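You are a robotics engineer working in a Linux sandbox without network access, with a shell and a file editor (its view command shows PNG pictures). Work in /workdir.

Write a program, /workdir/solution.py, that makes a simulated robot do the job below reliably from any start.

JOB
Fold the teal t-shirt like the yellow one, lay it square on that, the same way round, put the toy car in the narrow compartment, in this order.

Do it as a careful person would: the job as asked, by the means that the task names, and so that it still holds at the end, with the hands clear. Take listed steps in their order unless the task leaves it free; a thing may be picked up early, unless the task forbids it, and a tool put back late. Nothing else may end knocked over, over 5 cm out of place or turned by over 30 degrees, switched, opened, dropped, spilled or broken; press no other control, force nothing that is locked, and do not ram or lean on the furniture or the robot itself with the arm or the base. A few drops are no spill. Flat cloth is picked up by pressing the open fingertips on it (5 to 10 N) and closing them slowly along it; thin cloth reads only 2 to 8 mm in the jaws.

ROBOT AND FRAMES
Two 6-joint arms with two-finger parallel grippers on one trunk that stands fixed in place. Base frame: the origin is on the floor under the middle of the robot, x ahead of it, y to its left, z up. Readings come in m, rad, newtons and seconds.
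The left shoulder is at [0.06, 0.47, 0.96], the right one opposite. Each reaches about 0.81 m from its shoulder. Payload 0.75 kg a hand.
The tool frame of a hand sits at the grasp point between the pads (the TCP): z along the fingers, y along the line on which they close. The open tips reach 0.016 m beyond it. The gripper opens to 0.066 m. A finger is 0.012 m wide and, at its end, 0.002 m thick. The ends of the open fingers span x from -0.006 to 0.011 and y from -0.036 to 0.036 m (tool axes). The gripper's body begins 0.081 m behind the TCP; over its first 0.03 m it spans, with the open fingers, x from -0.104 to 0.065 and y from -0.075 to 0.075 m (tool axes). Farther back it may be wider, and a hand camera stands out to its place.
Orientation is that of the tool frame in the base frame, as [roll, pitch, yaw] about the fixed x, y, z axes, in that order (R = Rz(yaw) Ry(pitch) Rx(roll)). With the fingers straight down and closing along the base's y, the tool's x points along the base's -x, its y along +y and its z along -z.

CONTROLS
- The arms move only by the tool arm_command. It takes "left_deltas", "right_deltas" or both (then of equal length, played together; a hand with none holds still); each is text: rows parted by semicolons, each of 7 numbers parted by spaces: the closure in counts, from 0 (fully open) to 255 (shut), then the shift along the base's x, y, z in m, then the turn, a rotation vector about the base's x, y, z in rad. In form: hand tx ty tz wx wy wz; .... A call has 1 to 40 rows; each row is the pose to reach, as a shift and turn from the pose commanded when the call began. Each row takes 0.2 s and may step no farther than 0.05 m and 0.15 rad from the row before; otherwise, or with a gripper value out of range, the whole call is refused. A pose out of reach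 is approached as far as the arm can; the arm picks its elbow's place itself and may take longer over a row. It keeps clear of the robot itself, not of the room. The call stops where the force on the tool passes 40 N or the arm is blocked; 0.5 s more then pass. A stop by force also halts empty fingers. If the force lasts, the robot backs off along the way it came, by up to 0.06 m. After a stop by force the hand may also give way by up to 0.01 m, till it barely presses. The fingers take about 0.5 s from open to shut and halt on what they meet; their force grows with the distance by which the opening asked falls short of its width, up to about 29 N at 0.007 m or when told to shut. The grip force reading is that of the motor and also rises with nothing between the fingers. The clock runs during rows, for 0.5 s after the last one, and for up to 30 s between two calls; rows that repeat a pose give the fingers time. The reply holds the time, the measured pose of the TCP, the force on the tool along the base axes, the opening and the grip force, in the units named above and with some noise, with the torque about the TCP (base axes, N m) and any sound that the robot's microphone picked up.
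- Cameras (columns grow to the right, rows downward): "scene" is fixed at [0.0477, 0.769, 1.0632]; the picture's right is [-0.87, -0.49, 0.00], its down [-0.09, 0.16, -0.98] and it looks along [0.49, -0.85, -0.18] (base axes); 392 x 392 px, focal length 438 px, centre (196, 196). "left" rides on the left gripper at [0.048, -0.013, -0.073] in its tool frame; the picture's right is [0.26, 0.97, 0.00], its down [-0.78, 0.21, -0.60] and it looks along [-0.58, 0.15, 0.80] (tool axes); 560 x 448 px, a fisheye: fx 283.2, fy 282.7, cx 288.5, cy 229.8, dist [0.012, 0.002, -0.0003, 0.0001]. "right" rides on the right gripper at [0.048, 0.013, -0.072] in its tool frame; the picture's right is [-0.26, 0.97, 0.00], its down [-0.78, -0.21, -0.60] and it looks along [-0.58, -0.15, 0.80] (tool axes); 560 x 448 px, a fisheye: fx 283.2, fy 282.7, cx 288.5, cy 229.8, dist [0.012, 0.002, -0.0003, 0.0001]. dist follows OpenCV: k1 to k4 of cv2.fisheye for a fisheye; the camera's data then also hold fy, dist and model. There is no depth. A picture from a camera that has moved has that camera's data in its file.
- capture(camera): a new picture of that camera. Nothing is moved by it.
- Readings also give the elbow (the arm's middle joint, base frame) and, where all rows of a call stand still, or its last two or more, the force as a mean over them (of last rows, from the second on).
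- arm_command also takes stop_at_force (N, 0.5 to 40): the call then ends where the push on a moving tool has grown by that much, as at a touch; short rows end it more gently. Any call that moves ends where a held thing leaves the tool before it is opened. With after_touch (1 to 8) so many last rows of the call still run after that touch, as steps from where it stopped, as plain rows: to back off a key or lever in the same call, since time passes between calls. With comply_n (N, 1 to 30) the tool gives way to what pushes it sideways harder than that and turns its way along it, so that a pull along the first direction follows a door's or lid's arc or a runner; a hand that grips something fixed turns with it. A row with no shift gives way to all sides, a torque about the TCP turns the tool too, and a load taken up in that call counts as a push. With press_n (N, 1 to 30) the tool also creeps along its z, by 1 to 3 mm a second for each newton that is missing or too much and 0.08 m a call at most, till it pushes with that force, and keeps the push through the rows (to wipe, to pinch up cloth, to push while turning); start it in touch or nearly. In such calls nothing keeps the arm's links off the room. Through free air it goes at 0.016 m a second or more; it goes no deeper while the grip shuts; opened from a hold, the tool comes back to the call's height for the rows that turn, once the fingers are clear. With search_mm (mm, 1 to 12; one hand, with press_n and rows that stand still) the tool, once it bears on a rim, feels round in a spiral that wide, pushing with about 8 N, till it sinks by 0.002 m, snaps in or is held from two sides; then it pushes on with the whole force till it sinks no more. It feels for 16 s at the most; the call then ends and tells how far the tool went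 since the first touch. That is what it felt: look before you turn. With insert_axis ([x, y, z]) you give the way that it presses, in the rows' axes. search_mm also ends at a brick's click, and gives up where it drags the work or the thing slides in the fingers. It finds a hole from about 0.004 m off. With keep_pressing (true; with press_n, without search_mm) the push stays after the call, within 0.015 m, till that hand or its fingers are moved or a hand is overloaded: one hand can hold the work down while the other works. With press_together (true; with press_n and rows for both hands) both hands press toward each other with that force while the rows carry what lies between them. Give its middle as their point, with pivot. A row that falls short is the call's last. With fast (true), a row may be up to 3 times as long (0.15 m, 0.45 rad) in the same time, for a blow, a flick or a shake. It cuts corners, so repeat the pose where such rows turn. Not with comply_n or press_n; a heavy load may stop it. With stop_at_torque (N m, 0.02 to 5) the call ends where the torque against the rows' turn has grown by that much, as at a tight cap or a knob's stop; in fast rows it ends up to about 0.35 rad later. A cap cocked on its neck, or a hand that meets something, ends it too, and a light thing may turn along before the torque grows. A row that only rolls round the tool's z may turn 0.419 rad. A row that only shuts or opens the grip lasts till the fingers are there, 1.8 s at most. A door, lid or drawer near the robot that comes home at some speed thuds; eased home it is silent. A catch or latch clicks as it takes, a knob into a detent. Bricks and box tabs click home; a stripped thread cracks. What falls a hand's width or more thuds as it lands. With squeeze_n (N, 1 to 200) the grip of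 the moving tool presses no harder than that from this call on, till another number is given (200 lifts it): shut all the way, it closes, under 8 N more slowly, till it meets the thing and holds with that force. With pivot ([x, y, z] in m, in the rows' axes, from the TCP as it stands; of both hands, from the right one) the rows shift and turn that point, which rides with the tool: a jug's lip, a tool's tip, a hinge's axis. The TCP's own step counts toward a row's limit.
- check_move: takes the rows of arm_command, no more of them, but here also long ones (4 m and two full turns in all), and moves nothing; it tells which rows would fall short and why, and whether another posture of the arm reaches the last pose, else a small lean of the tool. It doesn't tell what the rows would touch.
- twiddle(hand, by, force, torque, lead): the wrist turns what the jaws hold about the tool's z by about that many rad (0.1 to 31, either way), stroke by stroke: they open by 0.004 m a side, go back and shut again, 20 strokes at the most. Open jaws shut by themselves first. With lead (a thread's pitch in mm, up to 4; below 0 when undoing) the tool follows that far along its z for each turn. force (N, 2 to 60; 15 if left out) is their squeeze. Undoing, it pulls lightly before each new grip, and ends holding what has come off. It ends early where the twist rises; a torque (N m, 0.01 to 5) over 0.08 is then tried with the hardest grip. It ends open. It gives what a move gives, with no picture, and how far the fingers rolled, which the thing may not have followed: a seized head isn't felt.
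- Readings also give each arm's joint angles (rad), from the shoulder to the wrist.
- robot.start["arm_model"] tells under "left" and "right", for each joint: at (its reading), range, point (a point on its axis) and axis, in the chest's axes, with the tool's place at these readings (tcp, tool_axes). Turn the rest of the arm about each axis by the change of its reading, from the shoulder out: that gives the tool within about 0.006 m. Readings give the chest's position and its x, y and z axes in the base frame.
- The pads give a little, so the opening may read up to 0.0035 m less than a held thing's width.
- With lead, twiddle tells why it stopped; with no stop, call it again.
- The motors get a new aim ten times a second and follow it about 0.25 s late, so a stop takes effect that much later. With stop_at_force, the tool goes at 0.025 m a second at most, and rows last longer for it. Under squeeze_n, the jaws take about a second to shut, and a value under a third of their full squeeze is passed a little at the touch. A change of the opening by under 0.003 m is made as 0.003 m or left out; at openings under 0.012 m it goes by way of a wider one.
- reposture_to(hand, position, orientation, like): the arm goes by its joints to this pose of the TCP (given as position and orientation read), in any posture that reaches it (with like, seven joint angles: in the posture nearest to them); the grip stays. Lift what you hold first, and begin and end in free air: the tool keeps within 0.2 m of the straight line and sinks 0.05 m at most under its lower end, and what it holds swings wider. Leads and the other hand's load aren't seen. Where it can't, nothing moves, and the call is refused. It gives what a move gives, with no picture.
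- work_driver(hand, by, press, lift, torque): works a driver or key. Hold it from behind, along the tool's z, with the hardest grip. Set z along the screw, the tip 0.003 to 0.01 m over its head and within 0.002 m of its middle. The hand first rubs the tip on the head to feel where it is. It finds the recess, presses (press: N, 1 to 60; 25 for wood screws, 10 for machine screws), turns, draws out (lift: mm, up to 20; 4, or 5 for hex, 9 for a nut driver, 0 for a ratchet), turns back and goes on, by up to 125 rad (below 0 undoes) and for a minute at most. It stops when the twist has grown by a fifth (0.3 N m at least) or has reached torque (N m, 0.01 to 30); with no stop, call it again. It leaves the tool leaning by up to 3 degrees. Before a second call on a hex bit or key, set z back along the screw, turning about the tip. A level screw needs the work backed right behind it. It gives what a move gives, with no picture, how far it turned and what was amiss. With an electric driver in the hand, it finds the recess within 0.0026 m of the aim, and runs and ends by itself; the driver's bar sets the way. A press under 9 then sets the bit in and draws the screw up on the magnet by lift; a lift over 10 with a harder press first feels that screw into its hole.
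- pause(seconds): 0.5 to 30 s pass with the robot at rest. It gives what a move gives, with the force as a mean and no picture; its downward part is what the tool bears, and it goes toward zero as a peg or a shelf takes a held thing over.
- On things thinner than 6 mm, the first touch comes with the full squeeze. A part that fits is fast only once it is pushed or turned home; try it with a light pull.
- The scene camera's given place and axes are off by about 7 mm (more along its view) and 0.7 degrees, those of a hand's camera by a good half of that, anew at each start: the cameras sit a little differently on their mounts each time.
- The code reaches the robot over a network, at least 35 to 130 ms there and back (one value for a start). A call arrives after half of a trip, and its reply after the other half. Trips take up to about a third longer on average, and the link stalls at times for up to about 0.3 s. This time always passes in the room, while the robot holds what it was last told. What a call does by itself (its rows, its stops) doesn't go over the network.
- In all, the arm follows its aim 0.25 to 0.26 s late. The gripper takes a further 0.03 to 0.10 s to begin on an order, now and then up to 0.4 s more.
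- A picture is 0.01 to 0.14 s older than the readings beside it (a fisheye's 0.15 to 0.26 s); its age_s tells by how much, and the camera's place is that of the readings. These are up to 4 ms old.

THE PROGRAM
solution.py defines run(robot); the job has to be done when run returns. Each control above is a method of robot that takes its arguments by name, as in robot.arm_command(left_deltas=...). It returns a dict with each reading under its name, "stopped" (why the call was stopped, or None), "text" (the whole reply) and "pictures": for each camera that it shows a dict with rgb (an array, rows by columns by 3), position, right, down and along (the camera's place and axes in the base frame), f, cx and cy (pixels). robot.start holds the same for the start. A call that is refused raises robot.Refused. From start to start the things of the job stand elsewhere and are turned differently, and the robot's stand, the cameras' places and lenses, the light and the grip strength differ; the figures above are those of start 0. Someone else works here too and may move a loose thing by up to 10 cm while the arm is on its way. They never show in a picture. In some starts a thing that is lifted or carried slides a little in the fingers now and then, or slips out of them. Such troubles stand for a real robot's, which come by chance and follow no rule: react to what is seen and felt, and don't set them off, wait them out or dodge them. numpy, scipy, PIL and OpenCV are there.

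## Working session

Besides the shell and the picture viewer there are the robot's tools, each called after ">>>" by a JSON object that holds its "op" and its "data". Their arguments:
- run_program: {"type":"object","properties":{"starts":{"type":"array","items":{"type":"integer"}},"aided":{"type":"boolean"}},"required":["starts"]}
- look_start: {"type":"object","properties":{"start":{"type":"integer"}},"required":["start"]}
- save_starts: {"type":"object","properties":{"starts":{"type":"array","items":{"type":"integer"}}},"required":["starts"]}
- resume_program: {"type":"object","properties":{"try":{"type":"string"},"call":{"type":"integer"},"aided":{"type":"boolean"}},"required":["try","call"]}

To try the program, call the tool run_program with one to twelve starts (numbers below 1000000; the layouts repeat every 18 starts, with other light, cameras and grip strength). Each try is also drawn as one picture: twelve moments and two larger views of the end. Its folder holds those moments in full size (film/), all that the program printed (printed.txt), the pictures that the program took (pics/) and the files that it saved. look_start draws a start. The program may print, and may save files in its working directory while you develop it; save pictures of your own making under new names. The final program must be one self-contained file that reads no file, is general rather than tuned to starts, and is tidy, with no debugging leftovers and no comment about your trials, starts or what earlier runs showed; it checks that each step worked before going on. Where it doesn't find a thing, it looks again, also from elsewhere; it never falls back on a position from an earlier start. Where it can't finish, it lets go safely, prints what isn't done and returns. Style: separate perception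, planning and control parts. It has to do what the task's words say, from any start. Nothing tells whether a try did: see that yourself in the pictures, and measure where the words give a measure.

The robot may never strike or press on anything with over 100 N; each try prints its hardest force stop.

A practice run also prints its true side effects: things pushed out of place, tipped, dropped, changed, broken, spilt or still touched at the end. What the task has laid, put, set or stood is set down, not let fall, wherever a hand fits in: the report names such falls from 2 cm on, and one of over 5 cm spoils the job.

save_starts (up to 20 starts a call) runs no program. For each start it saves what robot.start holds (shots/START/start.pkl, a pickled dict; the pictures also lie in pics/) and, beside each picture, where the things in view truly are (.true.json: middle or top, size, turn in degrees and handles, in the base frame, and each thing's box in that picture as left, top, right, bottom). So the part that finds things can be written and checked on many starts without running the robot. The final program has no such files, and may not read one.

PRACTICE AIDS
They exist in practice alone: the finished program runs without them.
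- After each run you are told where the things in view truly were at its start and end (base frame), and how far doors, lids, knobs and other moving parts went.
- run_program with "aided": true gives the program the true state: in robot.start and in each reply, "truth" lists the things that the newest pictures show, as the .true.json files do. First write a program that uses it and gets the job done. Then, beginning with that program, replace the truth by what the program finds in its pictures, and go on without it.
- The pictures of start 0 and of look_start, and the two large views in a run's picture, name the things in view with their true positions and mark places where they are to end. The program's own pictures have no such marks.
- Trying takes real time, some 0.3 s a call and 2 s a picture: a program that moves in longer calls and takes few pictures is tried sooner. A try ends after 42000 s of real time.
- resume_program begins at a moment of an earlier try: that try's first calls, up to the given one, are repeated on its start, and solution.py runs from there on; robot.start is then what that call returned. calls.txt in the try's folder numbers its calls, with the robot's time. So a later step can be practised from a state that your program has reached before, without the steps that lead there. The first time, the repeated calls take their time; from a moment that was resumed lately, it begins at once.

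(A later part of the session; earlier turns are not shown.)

```bash
cd /workdir && cat src/c_planning.py
```

```text
# =====================================================================================
# Planning: poses
# =====================================================================================

HAND_HULL = np.array([(0.065, 0.0, -0.09), (0.0, 0.06, -0.06), (0.0, -0.06, -0.06), (-0.115, 0.0, -0.125),
                      *itertools.product((-0.022, 0.022), (-0.075, 0.075), (-0.097, -0.115))])
CAMERA_PLACE, CLEAR_SIGHT = np.array([0.048, 0.0, -0.089]), np.array([-0.22, 0.0, 1.0])     # in the tool's axes
GOOD_MARGIN = 0.15
NEAREST_X = 0.265       # the hands keep this far from the trunk
SIDES = {"left": 1, "right": -1}
PARKED = {"left": Pose(np.array([0.33, 0.42, 1.05]), tool_axes(0.0)),
          "right": Pose(np.array([0.3, -0.25, 1.0]), tool_axes(rad(30)))}
REST = {h: Pose(np.array([0.36, 0.3 * side, 1.08]), FINGERS_DOWN) for h, side in SIDES.items()}


def raised(pose, height):
    return Pose(pose.tip + UP * height, pose.R)


def backed(pose, distance):
    return Pose(pose.tip - pose.R[:, 2] * distance, pose.R)


def opened(pose, opening):
    """Where the hand must be for its lower finger to stay in place as it opens by so much."""
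    return Pose(pose.tip + pose.R[:, 1] * np.sign(pose.R[2, 1]) * opening / 2, pose.R)


def yaw_of(pose):
    return heading(-perp(pose.R[:2, 1]))


def nearer_way_round(yaw, direction):
    """The yaw or its opposite, whichever is nearer to the direction."""
    return direction + wrap(2 * (yaw - direction)) / 2


def reaching(arm, tip, yaw, toward=None, least=0.0):
    """The pose at `tip` that leans least, toward the arm's bearing unless told otherwise."""
    tip = np.asarray(tip, float)
    toward = arm.bearing(tip) if toward is None else toward
    most = 50 + 400 * np.clip(tip[2] - TABLE_Z - 0.04, 0, 0.15)
    poses = [Pose(tip, tool_axes(yaw, lean, toward)) for lean in np.arange(least, rad(most), rad(2))]
    return max(poses, key=lambda pose: min(arm.margin(pose), GOOD_MARGIN))


def sidelong(arm, tip, yaw, toward, lean=rad(40)):
    """A pose that leans this way, or as nearly so as the arm's reach allows."""
    sense = np.sign(wrap(arm.bearing(tip) - toward))
    poses = [Pose(tip, tool_axes(yaw, lean + min(swing / 2, rad(9)), toward + sense * swing))
             for swing in rad(np.arange(0, 50, 2))]
    return max(poses, key=lambda pose: min(arm.margin(pose), 0.1))


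def pinching(arm, place, yaw, height=0.0):
    """The pose for a pinch: it leans only so that both fingertips stay level."""
    toward = nearer_way_round(yaw, arm.bearing(place))
    R = reaching(arm, above(place, height - 0.012), yaw, toward).R
    return Pose(above(place, height) + 0.006 * np.clip(R[2, 0] / 0.15, -1, 1) * R[:, 0], R)


def scooping(arm, edge, inward, yaw, depth, height, opening):
    """A pose leaning over an edge, its lower fingertip at that depth within the edge and that height."""
    R = sidelong(arm, above(edge + along(inward) * 0.05, 0.015), yaw, nearer_way_round(yaw + np.pi / 2, inward)).R
    return opened(Pose(above(edge + along(inward) * depth, height), R), opening)


def viewing(arm, target, height, yaw):
    """A pose whose camera sees the target from that height, clear of the fingers."""
    poses = []
    for lean in rad(sorted(range(-20, 50, 2), key=abs)):
        R = tool_axes(yaw, lean, arm.bearing(target))
        sight = R @ CLEAR_SIGHT
        poses.append(Pose(above(target, 0.0) + sight * height / sight[2] - R @ CAMERA_PLACE, R))
    return max(poses, key=lambda pose: min(arm.margin(pose), GOOD_MARGIN, arm.radius(pose.tip) - 0.1,
                                           GOOD_MARGIN + pose.tip[0] - NEAREST_X))


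def survey_poses(shift):
    """Poses of both hands whose pictures, taken together, show the table from many sides."""
    plan = [((0.36, 0.30, 1.12), 0, 0, 0), ((0.44, 0.42, 1.05), 60, 0, 0), ((0.42, 0.38, 1.0), 20, 25, -90),
            ((0.40, 0.25, 1.0), -20, 25, 90), ((0.34, 0.2, 0.92), -10, 0, 0), ((0.42, 0.26, 1.10), -80, 0, 0),
            ((0.56, 0.25, 1.08), -150, 22, -25), ((0.52, 0.22, 1.05), -30, 15, -25)]
    return [{h: Pose((np.array(tip) + shift) * [1, side, 1], tool_axes(rad(yaw * side), rad(lean), rad(toward * side)))
             for h, side in SIDES.items()} for tip, yaw, lean, toward in plan]


# =====================================================================================
# Planning: unfolding and folding
# =====================================================================================

Bench = namedtuple("Bench", "near right left")      # the part of the table where the shirt is folded
STRIP_WIDTH, STRIP_LENGTH = 0.161, 0.385
HANGING_END_Z, HANGING_LENGTH, LEVEL_REACH = 0.93, 0.41, 0.725
EASY_LAY_X, FARTHEST_LAY_X = 0.352, 0.395       # where the shirt may lie for the left hand to reach its shoulder
FIRST_CREASE, NEAR_THE_SLEEVE, STRETCH = (0.09, 0.351), (0.115, 0.339), 0.008
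COLLAR_CREEP = 0.005        # the second fold draws the collar this much toward it


def bench_on(table):
    return Bench(table.near, min(-0.05, table.left - 0.39), table.left)


def ways_through(arms, legs, yaws):
    """Poses for both hands; a leg gives each hand's x, y, height and, unless it is the usual one, yaw."""
    return {h: [reaching(arms[h], above(leg[i][:2], leg[i][2]), (*leg[i], yaws[i])[3]) for leg in legs]
            for i, h in enumerate(HANDS)}


def corner_to_lift(arm, shirt, bench, direction, attempt):
    """The corner to lift the shirt by: a sleeve's, else a sharp one that lies in this direction or near the arm."""
    def usable(corner):
        return (arm.margin(raised(corner_pinch(arm, corner, 0.012), -0.015)) > 0.03
                and corner.place[0] > bench.near + 0.005 and bench.right - 0.03 < corner.place[1] < bench.left)

    def rank(corner):
        remoteness = arm.radius(corner.place) if direction is None else -corner.place @ along(direction)
        return remoteness + (corner.sharpness < rad(60))

    choice = list(filter(usable, open_sleeves(shirt) + sorted(shirt.corners(), key=rank)))
    return choice[attempt % len(choice)] if choice else None


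def corner_pinch(arm, corner, depth):
    """A pinch whose hand faces the cloth, so that this hangs with its upper face to the right once it is lifted."""
    place = corner.place + depth * corner.inward
    turn = wrap(heading(corner.inward) - arm.bearing(place))
    return pinching(arm, place, arm.bearing(place) + np.clip(turn, -rad(135), rad(135)))


def hanging_place(bench):
    return np.array([max(bench.near + 0.14, 0.42), bench.right + 0.17])


def holding_up(arm, place):
    return reaching(arm, np.append(place, HANGING_END_Z + HANGING_LENGTH), arm.bearing(place), least=rad(60))


def hoisting(arm, start, bench):
    place = hanging_place(bench)
    halfway = reaching(arm, np.append((start.tip[:2] + place) / 2, 1.1), arm.bearing(place), least=rad(30))
    return [raised(start, 0.04), halfway, holding_up(arm, place)]


def round_the_hanging_end(arm, place):
    """Three poses on an arc round the hanging shirt's end, looking at it."""
    ways = arm.bearing(place) + rad([45, 0, -40])
    return [Pose(np.append(place + [0, -0.03] - along(way) * 0.18, HANGING_END_Z + 0.04), tool_axes(way, rad(lean)))
            for way, lean in zip(ways, (65, 42, 65))]


def end_to_take(ends):
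    """The lowest end; far ones seem lower than they are."""
    return min(ends, key=lambda end: end[2] + 0.2 * end[1])


def within_level_reach(arm, place, end):
    """Where the shirt, now hanging at this place, must hang for the level hand to reach its end."""
    return np.array([place[0], max(place[1] + LEVEL_REACH - 0.035 - arm.radius(end), 0.0)])


def free_approach(arm, place, end, ends, attempt):
    """By how much the hand's way to the end is swung off the arm's bearing, so as to pass the other ends."""
    def room(swing):
        passed = end[:2] - 0.07 * along(arm.bearing(place) + swing)
        return min(0.06, *(dist(other[:2], passed) for other in ends))

    return max(rad([35, -35] if attempt % 3 == 2 else [-35, 35]), key=room)


def taking_the_end(arm, end, direction, depth):
    """A nearly level approach to the hanging end."""
    poses = [Pose(end, tool_axes(direction, rad(lean))) for lean in (78, 70, 62, 54)]
    return max(([backed(pose, distance) for distance in (0.06, 0.02, -depth)] for pose in poses),
               key=lambda way: min(0.05, *map(arm.margin, way)))


def diagonal_lay(arms, bench, span, farthest):
    """Stretch the shirt between the hands, then lay it down while drawing it toward the robot."""
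    x = min(bench.near + 0.05, farthest)
    y = min(bench.right + 0.05, bench.left - max(span, 0.41))
    start = hanging_place(bench)[0] + 0.03
    legs = [((start, y + 0.03 + 0.73 * span, 0.26 + 0.58 * span), (start, y + 0.03, 0.26))]
    legs += [((x + ahead, y + span - 0.02, height), (x + ahead, y, height))
             for ahead, height in ((0.23, 0.335), (0.275, 0.305), (0.195, 0.215), (0.035, 0.06), (0.0, 0.02))]
    return ways_through(arms, legs, rad([-45, 60]))


def setting_down(arm, start, bench):
    """A way that lays cloth, which hangs from one hand, down on the bench."""
    out = along(arm.bearing(hanging_place(bench)))
    place = arm.shoulder[:2] + min(arm.radius(hanging_place(bench)), 0.7) * out
    legs = [((2 * start.tip[:2] + place) / 3, 0.38), (place, 0.42), (place + 0.07 * out, 0.27),
            (place - 0.07 * out, 0.03)]
    return [reaching(arm, above(*leg), arm.bearing(place)) for leg in legs]


def shoulder_pinch(arm, shirt, lie, depth):
    """A pinch that closes along the shoulder seam, and so takes both layers.

    If the front is up it is where the first fold is to run, else where the sleeve will leave the print in sight."""
    outward = perp(unit(lie.table(SHOULDER) - lie.table(COLLAR[0])))
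    place = shirt.nearest(lie.table(NEAR_THE_SLEEVE if shirt.star is None else FIRST_CREASE))
    return pinching(arm, place - depth * outward, heading(outward))


def curtain_lay(arms, bench, held):
    """Lift the shirt by a shoulder and a hem corner and lay it out flat, the held side folded over.

    Gives both hands' ways, and the right hand's further way that turns the hem corner over."""
    left, right = held["left"].tip, held["right"].tip
    x, y, span = max(bench.near + 0.04, 0.29), bench.right + 0.012, dist(left[:2], right[:2]) + STRETCH
    far, yaws = min(x + 0.44, 0.795), rad([60, 65])
    yaw = yaw_of(held["left"])
    legs = [((left[0] - 0.01, left[1], 0.05, yaw), (right[0] + 0.005, right[1] + 0.003, 0.04)),
            ((x + 0.2, y + span - 0.02, 0.26, (yaw + yaws[0]) / 2), (x + 0.08, y, 0.24))]
    for x_left, up_left, x_right, up_right in (
            (far - 0.16, 0.385, far - 0.24, 0.37), (far, 0.368, far - 0.10, 0.345), (x + 0.37, 0.31, x + 0.315, 0.28),
            (x + 0.28, 0.245, x + 0.255, 0.21), (x + 0.15, 0.14, x + 0.13, 0.125),
            (x + 0.02, 0.035, x - 0.005, 0.045), (x, 0.018, x - 0.03, 0.025)):
        apart = np.sqrt(span ** 2 - (x_left - x_right) ** 2 - (up_left - up_right) ** 2)
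        legs.append(((x_left, y + apart, up_left), (x_right, y, up_right)))
    turning = [reaching(arms["right"], above((x + ahead, y), height), yaws[1])
               for ahead, height in ((-0.025, 0.042), (0.0, 0.046), (0.02, 0.034), (0.032, 0.017))]
    return ways_through(arms, legs, yaws), turning


def hem_pinch(arm, corner, depth):
    return pinching(arm, corner.place + depth * corner.inward, heading(corner.inward) - np.pi / 2)


def sleeve_pinch(arm, shirt, lie, depth):
    """A pinch on the sleeve's upper edge near its tip, with the wrist wound up for turning it over."""
    outward = unit(lie.table(SLEEVE_TIP) - lie.table(SHOULDER))
    place = shirt.nearest(lie.table(SLEEVE_TIP) - 0.03 * outward) - depth * perp(outward)
    return pinching(arm, place, min(heading(outward) + np.pi, arm.bearing(place) + rad(160)))


def side_fold(arms, lie, held, crease):
    """Fold the open side over at the crease; the left hand rolls so that the sleeve turns over with it."""
    left, right = (lie.pattern(held[h].tip) for h in HANDS)
    sleeve, hem = left[0] - crease - COLLAR_CREEP, max(right[0] - crease, 0.043)
    yaws = [yaw_of(held[h]) % (2 * np.pi) for h in HANDS]
    ways = {h: [] for h in HANDS}
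    for out, up, up_hem, rolled in ((0.97, 0.2, 0.015, 0.0), (0.6, 0.65, 0.035, 0.25), (0.05, 0.98, 0.048, 0.5),
                                    (-0.4, 0.88, 0.045, 0.75), (-0.75, 0.55, 0.033, 0.95), (-0.97, 0.2, 0.018, 1.0)):
        yaw = yaws[0] + rolled * (lie.angle + rad(30) - yaws[0])
        tip = above(lie.table((left[0] - sleeve + out * sleeve, left[1])), up * sleeve)
        ways["left"].append(sidelong(arms["left"], tip, yaw, lie.angle - np.pi / 2, rad(35)) if rolled
                            else Pose(tip, held["left"].R))
        tip = above(lie.table((right[0] - hem + out * hem, right[1])), up_hem)
        ways["right"].append(reaching(arms["right"], tip, yaws[1]))
    return ways


def strip_swing(arm, bench, strip):
    """Draw the strip round by its hem end, on an arc, till the collar points to the robot."""
    radius, start, end = 0.205, strip.yaw - np.pi, rad(-10)
    first = strip.at((0.085 - strip.size[0] / 2 + radius, 0))
    last = np.array([min(bench.near + 0.311, 0.655), 0.12]) - radius * along(end)
    poses = []
    for share in np.linspace(0, 1, 9):
        angle, pivot = start + share * (end - start), first + min(share / 0.375, 1) * (last - first)
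        poses.append(pinching(arm, pivot + radius * along(angle), angle, 0.005))
    return poses


PACKET_Y, FLIP_SPREAD = 0.125, 0.006
FLIP_HOLD, CARRY_HOLD = 0.068, 0.078    # how far from the collar the hands hold for the last fold, and for carrying
CARRY_SPAN = 0.11                       # fingertips this close together get the narrower lower half, too
SQUARELY = {"left": 0.0, "right": 0.0}
ASLANT = {"left": rad(10), "right": rad(-30)}       # yaws that keep the hands' bodies away from the box


def side_scoops(block, edges, slants):
    """For each hand its edge, the heading that leads in from there, and its yaw."""
    return {h: (edge, block.yaw - side * np.pi / 2, block.yaw + slants[h])
            for (h, side), edge in zip(SIDES.items(), edges)}


def collar_flip(arms, bench, strip, held):
    """Draw the strip back, then roll its collar half over the hem half, low, so that the sides stay folded."""
    left, right = (held[h].tip[:2] for h in HANDS)
    start = strip._replace(centre=(left + right) / 2)
    back = strip._replace(centre=np.array([max(bench.near - 0.1, NEAREST_X), PACKET_Y]), yaw=0.0)
    half, end = dist(left, right) / 2 + FLIP_SPREAD, 2 * (PACKET_SIZE[0] - FLIP_HOLD)
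    legs = [(start, 0.0, 0.02, 0), (back, 0.015, 0.025, 0), (back, 0.0, 0.06, 45), (back, 0.01, 0.075, 85),
            (back, 0.05, 0.085, 120), (back, end - 0.01, 0.085, 135), (back, end, 0.055, 146),
            (back, end - 0.003, 0.03, 150)]
    return abreast(arms, half, legs, SQUARELY)


def abreast(arms, half, legs, slants):
    """Ways for hands that hold both sides; a leg gives a block, how far ahead in it, the height and the roll."""
    return {h: [sidelong(arms[h], above(block.at((ahead, side * half)), height),
                         block.yaw + slants[h] + side * rad(roll), block.yaw + slants[h] - side * np.pi / 2)
                for block, ahead, height, roll in legs] for h, side in SIDES.items()}


def carrying(arms, packet, held, widths, pile):
    """Carry the packet onto the pile; its hanging fold is drawn over the divider, which pulls it straight.

    In being taken up, the packet has slid toward the hand whose jaws hold more of it."""
    left, right = (held[h].tip[:2] for h in HANDS)
    hold, top = packet.local((left + right) / 2), pile.top - TABLE_Z
    slid = np.clip(2.8 * (widths["left"] - widths["right"] - 0.0005), -0.009, 0.009)
    start, end = packet._replace(centre=packet.at(hold)), pile._replace(centre=pile.at(hold - (0, slid)))
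    legs = [(start, 0.0, 0.04, 0), (start, -0.025, 0.11, -10), (start, -0.03, 0.19, -15), (end, -0.09, 0.19, -15),
            (end, -0.08, top + 0.1, -15), (end, -0.04, top + 0.068, -15), (end, -0.003, top + 0.046, -12),
            (end, 0.018, top + 0.034, -5), (end, 0.015, top + 0.024, 0)]
    return abreast(arms, dist(left, right) / 2 + 0.003, legs, ASLANT)


def fetching_pinch(arm, shirt, direction, box, floor_at):
    """A pinch on a stray shirt: within its outline, toward a direction, within reach and clear of the box's walls."""
    plan = Plan(TABLE_Z, shirt.outline.min(0) - 0.01, shirt.outline.max(0) + 0.01)
    depth = ndimage.distance_transform_edt(plan.filled(shirt.outline)) * plan.cell
    places = plan.points[..., :2]
    toward = along(np.pi if direction is None else direction)
    worth = (np.minimum(np.minimum(depth, 0.02), np.abs(box.distance(places)) - 0.015)
             + 0.1 * places @ toward - 0.3 * np.maximum(arm.radius(places), 0.58))
    place = places[np.unravel_index(np.argmax(np.where(depth > 0, worth, -1)), worth.shape)]
    return pinching(arm, place, arm.bearing(place), floor_at(place))


# =====================================================================================
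# Planning: the box and the car
# =====================================================================================

def wall_grip(arm, box, height, twist=0.0):
    """A pose astride the box's end wall."""
    return reaching(arm, above(box.at((-box.size[0] / 2, 0)), height), box.yaw + twist + np.pi / 2)


def wall_twist(box, place):
    """The wall gives in the grip, so a box that is turned on the spot needs the hand to turn farther."""
    on_the_spot = dist(box.centre, place.centre) < 0.04
    return np.clip(2 * wrap(place.yaw - box.yaw), -rad(5), rad(5)) * on_the_spot


def scooping_hull(arm, scoop):
    """The points of a scooping hand that come lower than the box's rim."""
    poses = [scooping(arm, *scoop, depth, 0.0, FULL_OPENING) for depth in (-0.016, 0.02)]
    points = np.concatenate([pose.tip + HAND_HULL @ pose.R.T for pose in poses])
    return points[points[:, 2] < TABLE_Z + BOX_HEIGHT + 0.005]


def box_for_laying(arms, bench, room, box, pile, scoops):
    """Where the box must stand for both hands to reach the pile, with room to take up the packet."""
    hand = scooping_hull(arms["right"], scoops["right"])

    def worth(place):
        left_side, end_wall = pile.carried(box, place).at((0.045, 0.07)), place.at((-box.size[0] / 2, 0))
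        return min(0.735 - arms["left"].radius(left_side), place.distance(hand).min() - 0.005,
                   room.at(place.outline()).min() + 0.005, end_wall[0] - NEAREST_X + 0.025,
                   place.centre[0] - bench.near - 0.045)

    best = max((box._replace(centre=np.array([x, y]), yaw=yaw) for yaw in rad([5, 10, 15, 20])
                for x in np.arange(0.39, 0.47, 0.005) for y in np.arange(-0.26, -0.18, 0.005)), key=worth)
    return box if worth(box) > min(worth(best) - 0.01, 0.0) else best


def box_off_the_bench(bench, box):
    """Where the box leaves the bench free: where it stands, if it does so there."""
    outline = box.outline()
    if outline[outline[:, 0] < bench.near + 0.36, 1].max(initial=-1.0) < bench.right - 0.07:
        return box
    return box._replace(centre=np.array([max(box.centre[0], bench.near + 0.3), bench.right - 0.08 - box.size[1] / 2]),
                        yaw=0.0)


def passing(*stops):
    """The blocks that the box fills on its way from stop to stop."""
    return [a._replace(centre=a.centre + share * (b.centre - a.centre), yaw=a.yaw + share * wrap(b.yaw - a.yaw))
            for a, b in zip(stops, stops[1:]) for share in np.linspace(0, 1, 6)]


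def folding_space(bench):
    return Block(np.array([bench.near + 0.25, (bench.left + bench.right - 0.04) / 2]), 0.0,
                 np.array([0.6, bench.left - bench.right + 0.04]), TABLE_Z)


def scooping_space(arms, packet, scoops):
    """The packet, and the space that the hands need beside it."""
    return [packet] + [block_around(np.r_[scooping_hull(arms[h], scoops[h])[:, :2], [scoops[h][0]]], TABLE_Z)
                       for h in HANDS]


CAR_GRIP = 0.019        # the fingertips' height over the car's underside
FINGER_ROOM = 0.052     # what the open fingers need on each side of the car's middle
CAR_CLEARANCE, CAR_REACH = 0.015, 0.66


def free_place(bench, room, needed, car, cost):
    """The car at a roomy place off the blocks that are needed; `cost` ranks equally roomy places."""
    def clearance(places):
        return np.min([block.distance(places) for block in needed]
                      + [room.at(places) - 0.012, places[:, 0] - bench.near, bench.left - places[:, 1] - 0.02], 0)

    places = room.plan.points[..., :2].reshape(-1, 2)
    place = places[np.argmax(np.minimum(clearance(places), 0.06) - cost(places))]
    return max((car._replace(centre=place, yaw=yaw) for yaw in rad([90, 120, 60, 30, 150, 0])),
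               key=lambda parked: min(clearance(parked.outline()).min(), 0.03))


def parking_place(arms, bench, room, box, needed, car):
    """Where the car can wait: near it, never against the box and, if may be, within the right hand's reach."""
    def cost(places):
        left, right = (np.abs(arms[h].radius(places) - 0.39) < 0.17 for h in HANDS)
        return (0.02 * np.linalg.norm(places - car.centre, axis=1) + np.where(right, 0, np.where(left, 0.015, 1))
                + (box.distance(places) < FINGER_ROOM))

    return free_place(bench, room, needed, car, cost)


def handover_place(arms, bench, room, needed, car):
    """Where one hand can leave the car for the other; only the left one may have to lean there."""
    left, right = (arms[h].radius for h in HANDS)
    car = free_place(bench, room, needed, car, lambda places: 0.4 * np.maximum(left(places) - 0.05, right(places)))
    return car._replace(yaw=arms["left"].bearing(car.centre))


def box_off_the_car(room, box, car):
    """Where the box leaves the fingers room beside the car: where it stands, if it does so there."""
    fingers = car.at(list(itertools.product((-0.022, 0.0, 0.022), (-FINGER_ROOM, FINGER_ROOM))))
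    if box.distance(fingers).min() > -0.004 or box.distance(car.centre) < 0:
        return box
    places = [box._replace(centre=box.centre + 0.04 * along(way)) for way in box.yaw + rad(np.arange(0, 360, 45))]
    return max(places, key=lambda place: place.distance(fingers).min() + 2 * min(room.at(place.outline()).min(), 0.01))


def car_grip(arm, car):
    """A pose astride the middle of the car's body."""
    return reaching(arm, np.append(car.centre, car.top - CAR_HEIGHT + CAR_GRIP),
                    nearer_way_round(car.yaw, arm.bearing(car.centre) + rad(20)))


def car_way(arm, obstacles, car, goal):
    """Carry the car low, and lift it only over what stands in its way."""
    start, end = car_grip(arm, car), car_grip(arm, goal)
    poses = [between(start, end, share) for share in np.linspace(0, 1, 31)]
    low = min(start.tip[2], end.tip[2])
    heights = np.array([max([low] + [block.top + CAR_GRIP for block in obstacles if block.distance(pose.tip) < 0.055])
                        for pose in poses])
    over = np.nonzero(heights > low)[0]
    first, last = (max(over[0] - 1, 0), min(over[-1] + 1, 30)) if len(over) else (0, 30)
    legs = [(0, heights[0]), (first, heights[0]), (first, heights.max()), (last, heights.max()), (last, heights[-1]),
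            (30, heights[-1])]
    return [Pose(np.append(poses[i].tip[:2], z + CAR_CLEARANCE), poses[i].R) for i, z in dict.fromkeys(legs)]
```

```bash
cd /workdir && cat src/d_control.py src/a_geometry.py
```

```text
# =====================================================================================
# Control: moving
# =====================================================================================

ROW_SHIFT, ROW_TURN, ROWS_PER_CALL = 0.048, 0.145, 40
SHUT, EMPTY_WIDTH, TWO_LAYERS, BOTH_HALVES = 0.0, 0.0007, 0.0016, 0.0042


def rows_needed(a, b, shift=ROW_SHIFT, turn=ROW_TURN):
    travel = max(dist(a.tip, b.tip), dist(tcp(a), tcp(b)))
    return int(max(np.ceil(travel / shift), np.ceil(np.linalg.norm(rotvec(b.R @ a.R.T)) / turn), 1))


def tcp(pose):
    return pose.tip - TIP * pose.R[:, 2]


def row_text(origin, rows):
    lines = []
    for pose, opening in rows:
        closure = int(round(255 * np.clip(1 - opening / FULL_OPENING, 0, 1)))
        change = np.r_[tcp(pose) - tcp(origin), rotvec(pose.R @ origin.R.T)]
        lines.append(f"{closure} " + " ".join(f"{x:.5f}" for x in change))
    return "; ".join(lines)


def early_end(reply):
    """Why a call ended before its last row was done, or None."""
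    return reply["stopped"] or next((line for line in reply["text"].splitlines() if "out of reach" in line), None)


def listed(ways):
    return {h: [way] if isinstance(way, Pose) else list(way) for h, way in ways.items()}


class Body:
    """Moves the hands in true coordinates, and keeps the newest readings."""

    def __init__(self, robot):
        self.robot = robot
        chest = np.array(robot.start["chest position"])
        self.arms = {h: Arm(robot.start["arm_model"][h], chest) for h in HANDS}
        self.take(robot.start)
        self.opening = {h: FULL_OPENING for h in HANDS}
        self.holding = {h: False for h in HANDS}
        self.sent, self.aim, self.lag, self.adrift = {}, {}, {}, True
        for hand in HANDS:
            self.restart(hand)

    def take(self, reply):
        self.read, self.width = {}, {}
        for hand in HANDS:
            R = Rotation.from_euler("xyz", reply[hand + "_orientation"]).as_matrix()
            self.read[hand] = Pose(np.array(reply[hand + "_position"]) + TIP * R[:, 2], R)
            self.width[hand] = reply[hand + "_width"]

    def restart(self, hand):
        """Go on from the measured pose, which is roughly the robot's command after a stop."""
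        self.sent[hand], self.aim[hand] = self.read[hand], self.pose(hand)
        self.lag[hand], self.adrift = np.zeros(6), True

    def rest(self):
        """Send both hands to their resting poses, which makes the commanded poses known exactly."""
        for hand, pose in REST.items():
            self.take(self.robot.reposture_to(
                hand=hand, position=tcp(pose).tolist(), like=np.insert(self.arms[hand].inverse(pose), 2, 0).tolist(),
                orientation=Rotation.from_matrix(pose.R).as_euler("xyz").tolist()))
            self.restart(hand)
            self.sent[hand] = pose
        self.adrift = False

    def pose(self, hand):
        return self.arms[hand].true_pose(self.read[hand])

    def held(self):
        """Where the fingertips truly are, with the axes that they were sent to."""
        return {h: Pose(self.pose(h).tip, self.aim[h].R) for h in HANDS}

    def look(self, *hands, wait=0.5):
        """Pictures from these hands' cameras, once all has come to rest."""
        self.take(self.robot.pause(seconds=wait))
        self.check_holds()
        return [View(self.robot.capture(camera=h)["pictures"][h], self.arms[h], self.read[h]) for h in hands]

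    def commands(self, hand, path):
        """The poses to command for a true path: joint errors, friction and limits are allowed for."""
        arm, lag, poses = self.arms[hand], self.lag[hand], []
        before = arm.inverse(self.aim[hand])
        for pose in path:
            q = arm.inverse(pose)
            lifting = np.array([0.004, 0.0042 * abs(arm.gravity_torque(q)[1]), 0.014, 0.004, 0.005, 0.005])
            lowering = np.array([0.004, 0.0, 0.002, 0.004, 0.003, 0.005])
            lag = np.clip(lag + 4 * (q - before), -lifting, lowering)
            command = np.clip(q - arm.joint_error(q) + lag, *(arm.limits + [0.02, -0.02]).T)
            poses.append((arm.forward(command), lag))
            before = q
        return poses

    def play(self, paths, openings=None):
        """Run equally long true paths, one for each hand named, with one opening or one for each pose."""
        count = max(map(len, paths.values()), default=0)
        done, stops = 0, 0
        while done < count:
            commands = {h: self.commands(h, paths[h][done:]) for h in paths}
            rows, index, last = {h: [] for h in paths}, [], dict(self.sent)
            for i in range(count - done):
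                parts = max(rows_needed(last[h], commands[h][i][0]) for h in paths)
                if index and len(index) + parts > ROWS_PER_CALL:
                    break
                for h in paths:
                    opening = self.opening[h] if openings is None else np.broadcast_to(openings, count)[done + i]
                    rows[h] += [(between(last[h], commands[h][i][0], (k + 1) / parts), opening) for k in range(parts)]
                    last[h] = commands[h][i][0]
                index += [i] * parts
            reply = self.robot.arm_command(**{h + "_deltas": row_text(self.sent[h], rows[h]) for h in paths})
            self.take(reply)
            trouble = early_end(reply)
            row = re.search(r"row (\d+)", trouble or "")
            row = min(int(row[1]), len(index)) - 1 if row else -1
            for h in paths:
                self.sent[h], self.lag[h] = commands[h][index[row]]
                self.aim[h], self.opening[h] = paths[h][done + index[row]], rows[h][row][1]
                if reply["stopped"] or h in (trouble or ""):
                    self.restart(h)
            self.check_holds(trouble if "left the tool" in (trouble or "") else "")
            done, stops = done + index[row] + 1, stops + bool(trouble)
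            if stops > 2 or "force" in (trouble or ""):
                raise Failure("an arm is held up: " + trouble)

    def check_holds(self, slip=""):
        lost = [h for h in HANDS if self.holding[h] and (self.width[h] < EMPTY_WIDTH or h + " hand" in slip)]
        for hand in lost:
            self.holding[hand] = False
        if lost:
            raise Failure(f"the {' and the '.join(lost)} hand lost its hold")

    def check_reach(self, hand, pose):
        if self.arms[hand].margin(pose) < -0.05:
            raise Failure(f"the {hand} arm does not reach {np.round(pose.tip, 2)}")

    def lines(self, starts, ways, step, turn):
        """Paths along straight lines through the poses, the hands going leg by leg together."""
        paths, at = {h: [] for h in ways}, dict(starts)
        for leg in zip(*ways.values()):
            ends = dict(zip(ways, leg))
            for h, end in ends.items():
                self.check_reach(h, end)
            count = max(rows_needed(at[h], ends[h], step, turn) for h in ways)
            for h in ways:
                paths[h] += [between(at[h], ends[h], (i + 1) / count) for i in range(count)]
            at.update(ends)
        return paths

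    def move(self, step=0.028, turn=0.1, opening=None, **ways):
        """Move the hands named along straight lines through their poses."""
        self.play(self.lines(self.aim, listed(ways), step, turn), opening)

    def travel(self, opening=None, step=0.025, **ways):
        """Move the hands named to their first poses by turning each joint evenly, then on along lines."""
        ways, spans, count = listed(ways), {}, 1
        for h, (end, *_) in ways.items():
            self.check_reach(h, end)
            spans[h] = self.arms[h].inverse(self.aim[h]), self.arms[h].inverse(end)
            coarse = [self.arms[h].forward(q) for q in np.linspace(*spans[h], 7)]
            count = max(count, *(rows_needed(a, b, 0.04 / 6, 0.125 / 6) for a, b in zip(coarse, coarse[1:])))
        onward = self.lines({h: way[0] for h, way in ways.items()}, {h: way[1:] for h, way in ways.items()}, step, 0.1)
        paths = {h: [self.arms[h].forward(q) for q in np.linspace(*spans[h], count + 1)[1:]] + onward[h] for h in ways}
        self.play(paths, opening)

    def set_opening(self, hands, opening, rows=1):
        """Open or shut the fingers where they are."""
        ramp = np.linspace(max((self.opening[h] for h in hands), default=0), opening, rows + 1)[1:]
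        self.holding.update({h: False for h in hands})
        self.play({h: [raised(self.aim[h], 0.0002 * (i % 2 - 1)) for i in range(rows + 1)] for h in hands},
                  [*ramp, opening])
        self.holding.update({h: opening == SHUT and self.width[h] > EMPTY_WIDTH for h in hands})


# =====================================================================================
# Control: taking hold and letting go
# =====================================================================================

class Hands(Body):
    """The ways in which the hands take hold of things."""

    def make_room_for(self, hand):
        """Park the other hand, unless it holds something."""
        other = HANDS[1 - HANDS.index(hand)]
        if not self.holding[other] and dist(self.aim[other].tip, PARKED[other].tip) > 0.01:
            self.travel(FULL_OPENING, **{other: PARKED[other]})

    def pressing(self, hand, pose, force):
        """The pose to aim at for the soft arm to press at `pose` with about this force."""
        return raised(pose, -force * self.arms[hand].radius(pose.tip) ** 2 / 310)

    def corrected(self, hand, pose):
        """The pose to aim at for the hand to get to `pose`, given how far it is off its aim now."""
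        return Pose(pose.tip - self.pose(hand).tip + self.aim[hand].tip, pose.R)

    def pinch(self, hand, plan, opening=0.024, least=EMPTY_WIDTH):
        """Pinch up flat cloth, if may be to the `least` thickness; plan(extra) is so much farther from its edge."""
        arm = self.arms[hand]
        for extra, wanted in ((0.0, least), (0.004, least), (0.009, EMPTY_WIDTH)):
            pose = plan(extra)
            self.travel(opening + 2 * extra, **{hand: [raised(pose, 0.075 if extra else 0.12), raised(pose, 0.025)]})
            creep = np.append(along(arm.bearing(pose.tip)) * 0.02 * max(arm.radius(pose.tip) - 0.4, 0), -0.002)
            self.move(0.009, **{hand: self.pressing(hand, self.corrected(hand, Pose(pose.tip - creep, pose.R)), 7)})
            self.set_opening([hand], SHUT, 5)
            if self.width[hand] > wanted:
                return
            self.release([hand], opening, 0.05)
        raise Failure("the cloth was not caught")

    def scoop(self, edges, opening, depth=0.022, least=EMPTY_WIDTH):
        """Slide the lower fingers under these edges and shut on all their layers, which are at `least` so thick."""
        table = {h: 0.0 for h in edges}

        def poses(*places):
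            return {h: [scooping(self.arms[h], *edges[h], within, table[h] + height, width)
                        for within, height, width in places] for h in edges}

        self.travel(opening, **poses((-0.02, 0.14, opening), (-0.018, 0.03, opening)))
        self.move(0.006, **poses((-0.014, -0.002, opening)))
        table = {h: self.pose(h).tip[2] - level[0].tip[2] for h, level in poses((0.0, 0.0, opening)).items()}
        if self.adrift or max(table.values()) > 0.015:
            raise Failure("a hand has come down on something")
        self.move(0.01, **poses((-0.014, 0.0, opening), (depth, 0.002, opening)))
        widths = [*np.linspace(opening, SHUT, 6)[1:], SHUT, SHUT]
        self.play(poses(*((depth, 0.003 + 0.0007 * i, w) for i, w in enumerate(widths[1:] + [SHUT]))), widths)
        if min(self.width.values()) < least:
            self.withdraw(0.03)
            raise Failure("the cloth's edge was not caught")
        self.holding.update({h: True for h in edges})

    def grip_body(self, hand, pose, width):
        """Shut on a thing's body, higher up if wider parts are in the way; gives by how much higher."""
        for higher in (0.0, 0.004, 0.008):
            self.move(0.02, opening=0.056, **{hand: raised(pose, 0.04)})
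            self.move(0.015, **{hand: self.corrected(hand, raised(pose, higher))})
            self.set_opening([hand], SHUT, 3)
            caught = self.width[hand] / width
            if 0.75 < caught < (1.4 if higher < 0.008 else 1.9):
                return higher
            self.set_opening([hand], 0.056)
            if caught <= 0.75:
                break
        raise Failure("the thing was not caught by its body")

    def drag(self, hand, poses):
        """Draw cloth along under the open fingertips."""
        self.travel(FULL_OPENING, **{hand: [raised(poses[0], 0.12), raised(poses[0], 0.04)]})
        self.move(0.015, **{hand: self.pressing(hand, poses[0], 4)})
        self.move(0.02, 0.07, **{hand: [self.pressing(hand, pose, 4) for pose in poses[1:]]})
        self.move(**{hand: raised(poses[-1], 0.1)})

    def release(self, hands, opening=0.025, up=0.1):
        self.set_opening(hands, opening)
        poses = {h: raised(self.aim[h], up) for h in hands}
        self.move(**{h: pose if self.arms[h].margin(pose) > 0.05 else reaching(self.arms[h], pose.tip, yaw_of(pose))
                     for h, pose in poses.items()})

    def withdraw(self, opening):
        """Open both hands, the lower fingers staying where they are, and draw them out from under the cloth."""
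        widths = [*np.linspace(max(self.width.values()), opening, 5)[1:], opening]
        self.holding.update({h: False for h in HANDS})
        self.play({h: [opened(self.aim[h], width - self.width[h]) for width in widths] for h in HANDS}, widths)
        self.move(0.018, **{h: [backed(self.aim[h], 0.06), raised(backed(self.aim[h], 0.06), 0.08)] for h in HANDS})
"""Fold the teal t-shirt, lay it on the yellow one and put the toy car in the narrow compartment."""
import itertools
import re
from collections import namedtuple

import cv2
import numpy as np
from scipy import ndimage
from scipy.optimize import least_squares, minimize
from scipy.spatial import cKDTree
from scipy.spatial.transform import Rotation

# =====================================================================================
# Geometry
# =====================================================================================

HANDS = ("left", "right")
TABLE_Z = 0.74
TIP = 0.016                     # the fingertips lie this far beyond the TCP
FULL_OPENING = 0.066
UP = np.array([0.0, 0.0, 1.0])
FINGERS_DOWN = np.diag([-1.0, 1.0, -1.0])
rad = np.radians

Pose = namedtuple("Pose", "tip R")      # the point between the fingertips and the tool's axes


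class Failure(Exception):
    """A step that could not be done."""


def unit(v):
    v = np.asarray(v, float)
    return v / max(np.linalg.norm(v), 1e-12)


def rot(w):
    return cv2.Rodrigues(np.asarray(w, float).reshape(3, 1))[0]


def rotvec(R):
    return Rotation.from_matrix(R).as_rotvec()


def nearest_rotation(M):
    u, _, v = np.linalg.svd(M)
    return u @ v


def wrap(angle):
    return (angle + np.pi) % (2 * np.pi) - np.pi


def heading(v):
    return float(np.arctan2(v[1], v[0]))


def along(angle):
    return np.array([np.cos(angle), np.sin(angle)])


def perp(v):
    return np.array([-v[1], v[0]])


def dist(a, b):
    return float(np.linalg.norm(np.asarray(a, float) - b))


def above(xy, height):
    return np.array([xy[0], xy[1], TABLE_Z + height])


def tool_axes(yaw, lean=0.0, toward=None):
    """Fingers down with the camera facing `yaw`, the tips then swung by `lean` to `toward`."""
    toward = yaw if toward is None else toward
    return rot(lean * np.array([np.sin(toward), -np.cos(toward), 0.0])) @ rot(UP * yaw) @ FINGERS_DOWN


def between(a, b, t):
    return Pose(a.tip + t * (b.tip - a.tip), rot(t * rotvec(b.R @ a.R.T)) @ a.R)


class Arm:
    """Kinematics of one arm, and the errors between its readings and its true pose."""

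    LINK_MASSES = (0.8, 0.8, 0.9)

    def __init__(self, model, chest):
        real = [0, 1, 3, 4, 5, 6]
        self.q0 = np.array(model["at"])[real]
        self.limits = np.array(model["range"])[real]
        self.points = np.array(model["point"])[real] + chest
        self.axes = np.array([unit(a) for a in np.array(model["axis"])[real]])
        self.p0 = np.array(model["tcp"]) + chest
        self.R0 = nearest_rotation(np.array(model["tool_axes"]).T)
        self.shoulder = self.points[1]
        upper = self.points[2] - self.points[1]
        self.lengths = (np.linalg.norm(upper), dist(self.points[4], self.points[2]),
                        dist(self.p0, self.points[4]))
        self.sign = np.sign(self.axes[0, 2])
        self.bend = np.arctan2(upper[:2] @ along(self.sign * self.q0[0]), upper[2]) - self.q0[1]
        self.limits[2, 0] = self.bend + 0.1
        self.errors = np.zeros(18)      # joint offsets, joint sags, camera turn, camera shift

    def frames(self, q):
        """Points on the joints' axes, these axes, and the TCP's place and axes."""
        R, t, points, axes = np.eye(3), np.zeros(3), [], []
        for point, axis, angle in zip(self.points, self.axes, q - self.q0):
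            points.append(R @ point + t)
            axes.append(R @ axis)
            turn = rot(axis * angle)
            t, R = R @ (point - turn @ point) + t, R @ turn
        return np.array(points), np.array(axes), R @ self.p0 + t, R @ self.R0

    def forward(self, q):
        p, R = self.frames(q)[2:]
        return Pose(p + TIP * R[:, 2], R)

    def inverse(self, pose):
        """The joint angles for a pose; those of the stretched arm if it lies too far."""
        l1, l2, l3 = self.lengths
        z = pose.R[:, 2]
        wrist = pose.tip - (l3 + TIP) * z - self.shoulder
        swing, reach = heading(wrist), np.clip(np.linalg.norm(wrist), abs(l1 - l2) + 1e-6, l1 + l2 - 1e-6)
        upper = (np.arctan2(np.hypot(*wrist[:2]), wrist[2])
                 - np.arccos((l1 ** 2 + reach ** 2 - l2 ** 2) / (2 * l1 * reach)))
        lower = upper + np.pi - np.arccos((l1 ** 2 + l2 ** 2 - reach ** 2) / (2 * l1 * l2))
        side = np.append(perp(along(swing)), 0.0)
        forearm = np.append(along(swing) * np.sin(lower), np.cos(lower))
        hinge = unit(np.cross(forearm, z))
        return np.array([
            self.sign * swing, upper - self.bend, lower - upper + self.bend,
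            self.sign * np.arctan2(np.cross(side, hinge) @ forearm, side @ hinge),
            np.arccos(np.clip(forearm @ z, -1, 1)),
            self.sign * np.arctan2(np.cross(hinge, pose.R[:, 1]) @ z, hinge @ pose.R[:, 1])])

    def margin(self, pose):
        """The angle by which the nearest joint stays off its limit; below zero if out of reach."""
        q = self.inverse(pose)
        return float(min((q - self.limits[:, 0]).min(), (self.limits[:, 1] - q).min(), q[4] - 0.1))

    def gravity_torque(self, q):
        points, axes, _, R = self.frames(q)
        centres = [(points[1] + points[2]) / 2, (points[2] + points[4]) / 2, points[4] + 0.09 * R[:, 2]]
        torque = np.zeros(6)
        for centre, mass, last in zip(centres, self.LINK_MASSES, (1, 2, 5)):
            moments = np.cross(centre - points[:last + 1], -9.81 * mass * UP)
            torque[:last + 1] += (moments * axes[:last + 1]).sum(1)
        return torque

    def joint_error(self, q):
        return self.errors[:6] + self.errors[6:12] * self.gravity_torque(q)

    def true_pose(self, read):
        q = self.inverse(read)
        return self.forward(q + self.joint_error(q))

    def bearing(self, point):
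        return heading(np.asarray(point)[:2] - self.shoulder[:2])

    def radius(self, point):
        return np.linalg.norm(np.asarray(point)[..., :2] - self.shoulder[:2], axis=-1)


class Camera:
    """A picture with the place and the lens of its camera."""

    def __init__(self, picture):
        self.rgb = picture["rgb"]
        self.p = np.array(picture["position"], float)
        self.R = nearest_rotation(np.array([picture["right"], picture["down"], picture["along"]]).T)
        self.focal = np.array([picture["f"], picture.get("fy", picture["f"])])
        self.centre = np.array([picture["cx"], picture["cy"]])
        self.k = np.array(picture["dist"]) if "dist" in picture else None

    def stretch(self, angle):
        a2 = angle * angle
        return 1 + a2 * (self.k[0] + a2 * (self.k[1] + a2 * (self.k[2] + a2 * self.k[3])))

    def project(self, points):
        local = (np.asarray(points, float) - self.p) @ self.R
        if self.k is None:
            return local[..., :2] / np.maximum(local[..., 2:], 1e-6) * self.focal + self.centre
        off_axis = np.hypot(local[..., 0], local[..., 1])
        angle = np.arctan2(off_axis, local[..., 2])
        scale = angle * self.stretch(angle) / np.maximum(off_axis, 1e-9)
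        return local[..., :2] * scale[..., None] * self.focal + self.centre

    def own_rays(self, pixels):
        m = (np.asarray(pixels, float) - self.centre) / self.focal
        bent = np.maximum(np.linalg.norm(m, axis=-1), 1e-9)
        angle = np.arctan(bent)
        if self.k is not None:
            for _ in range(6):
                angle = bent / self.stretch(angle)
        return np.concatenate([m * (np.sin(angle) / bent)[..., None], np.cos(angle)[..., None]], -1)

    def rays(self, pixels):
        return self.own_rays(pixels) @ self.R.T

    def on_plane(self, pixels, z):
        d = self.rays(pixels)
        return self.p + d * ((z - self.p[2]) / d[..., 2])[..., None]
```

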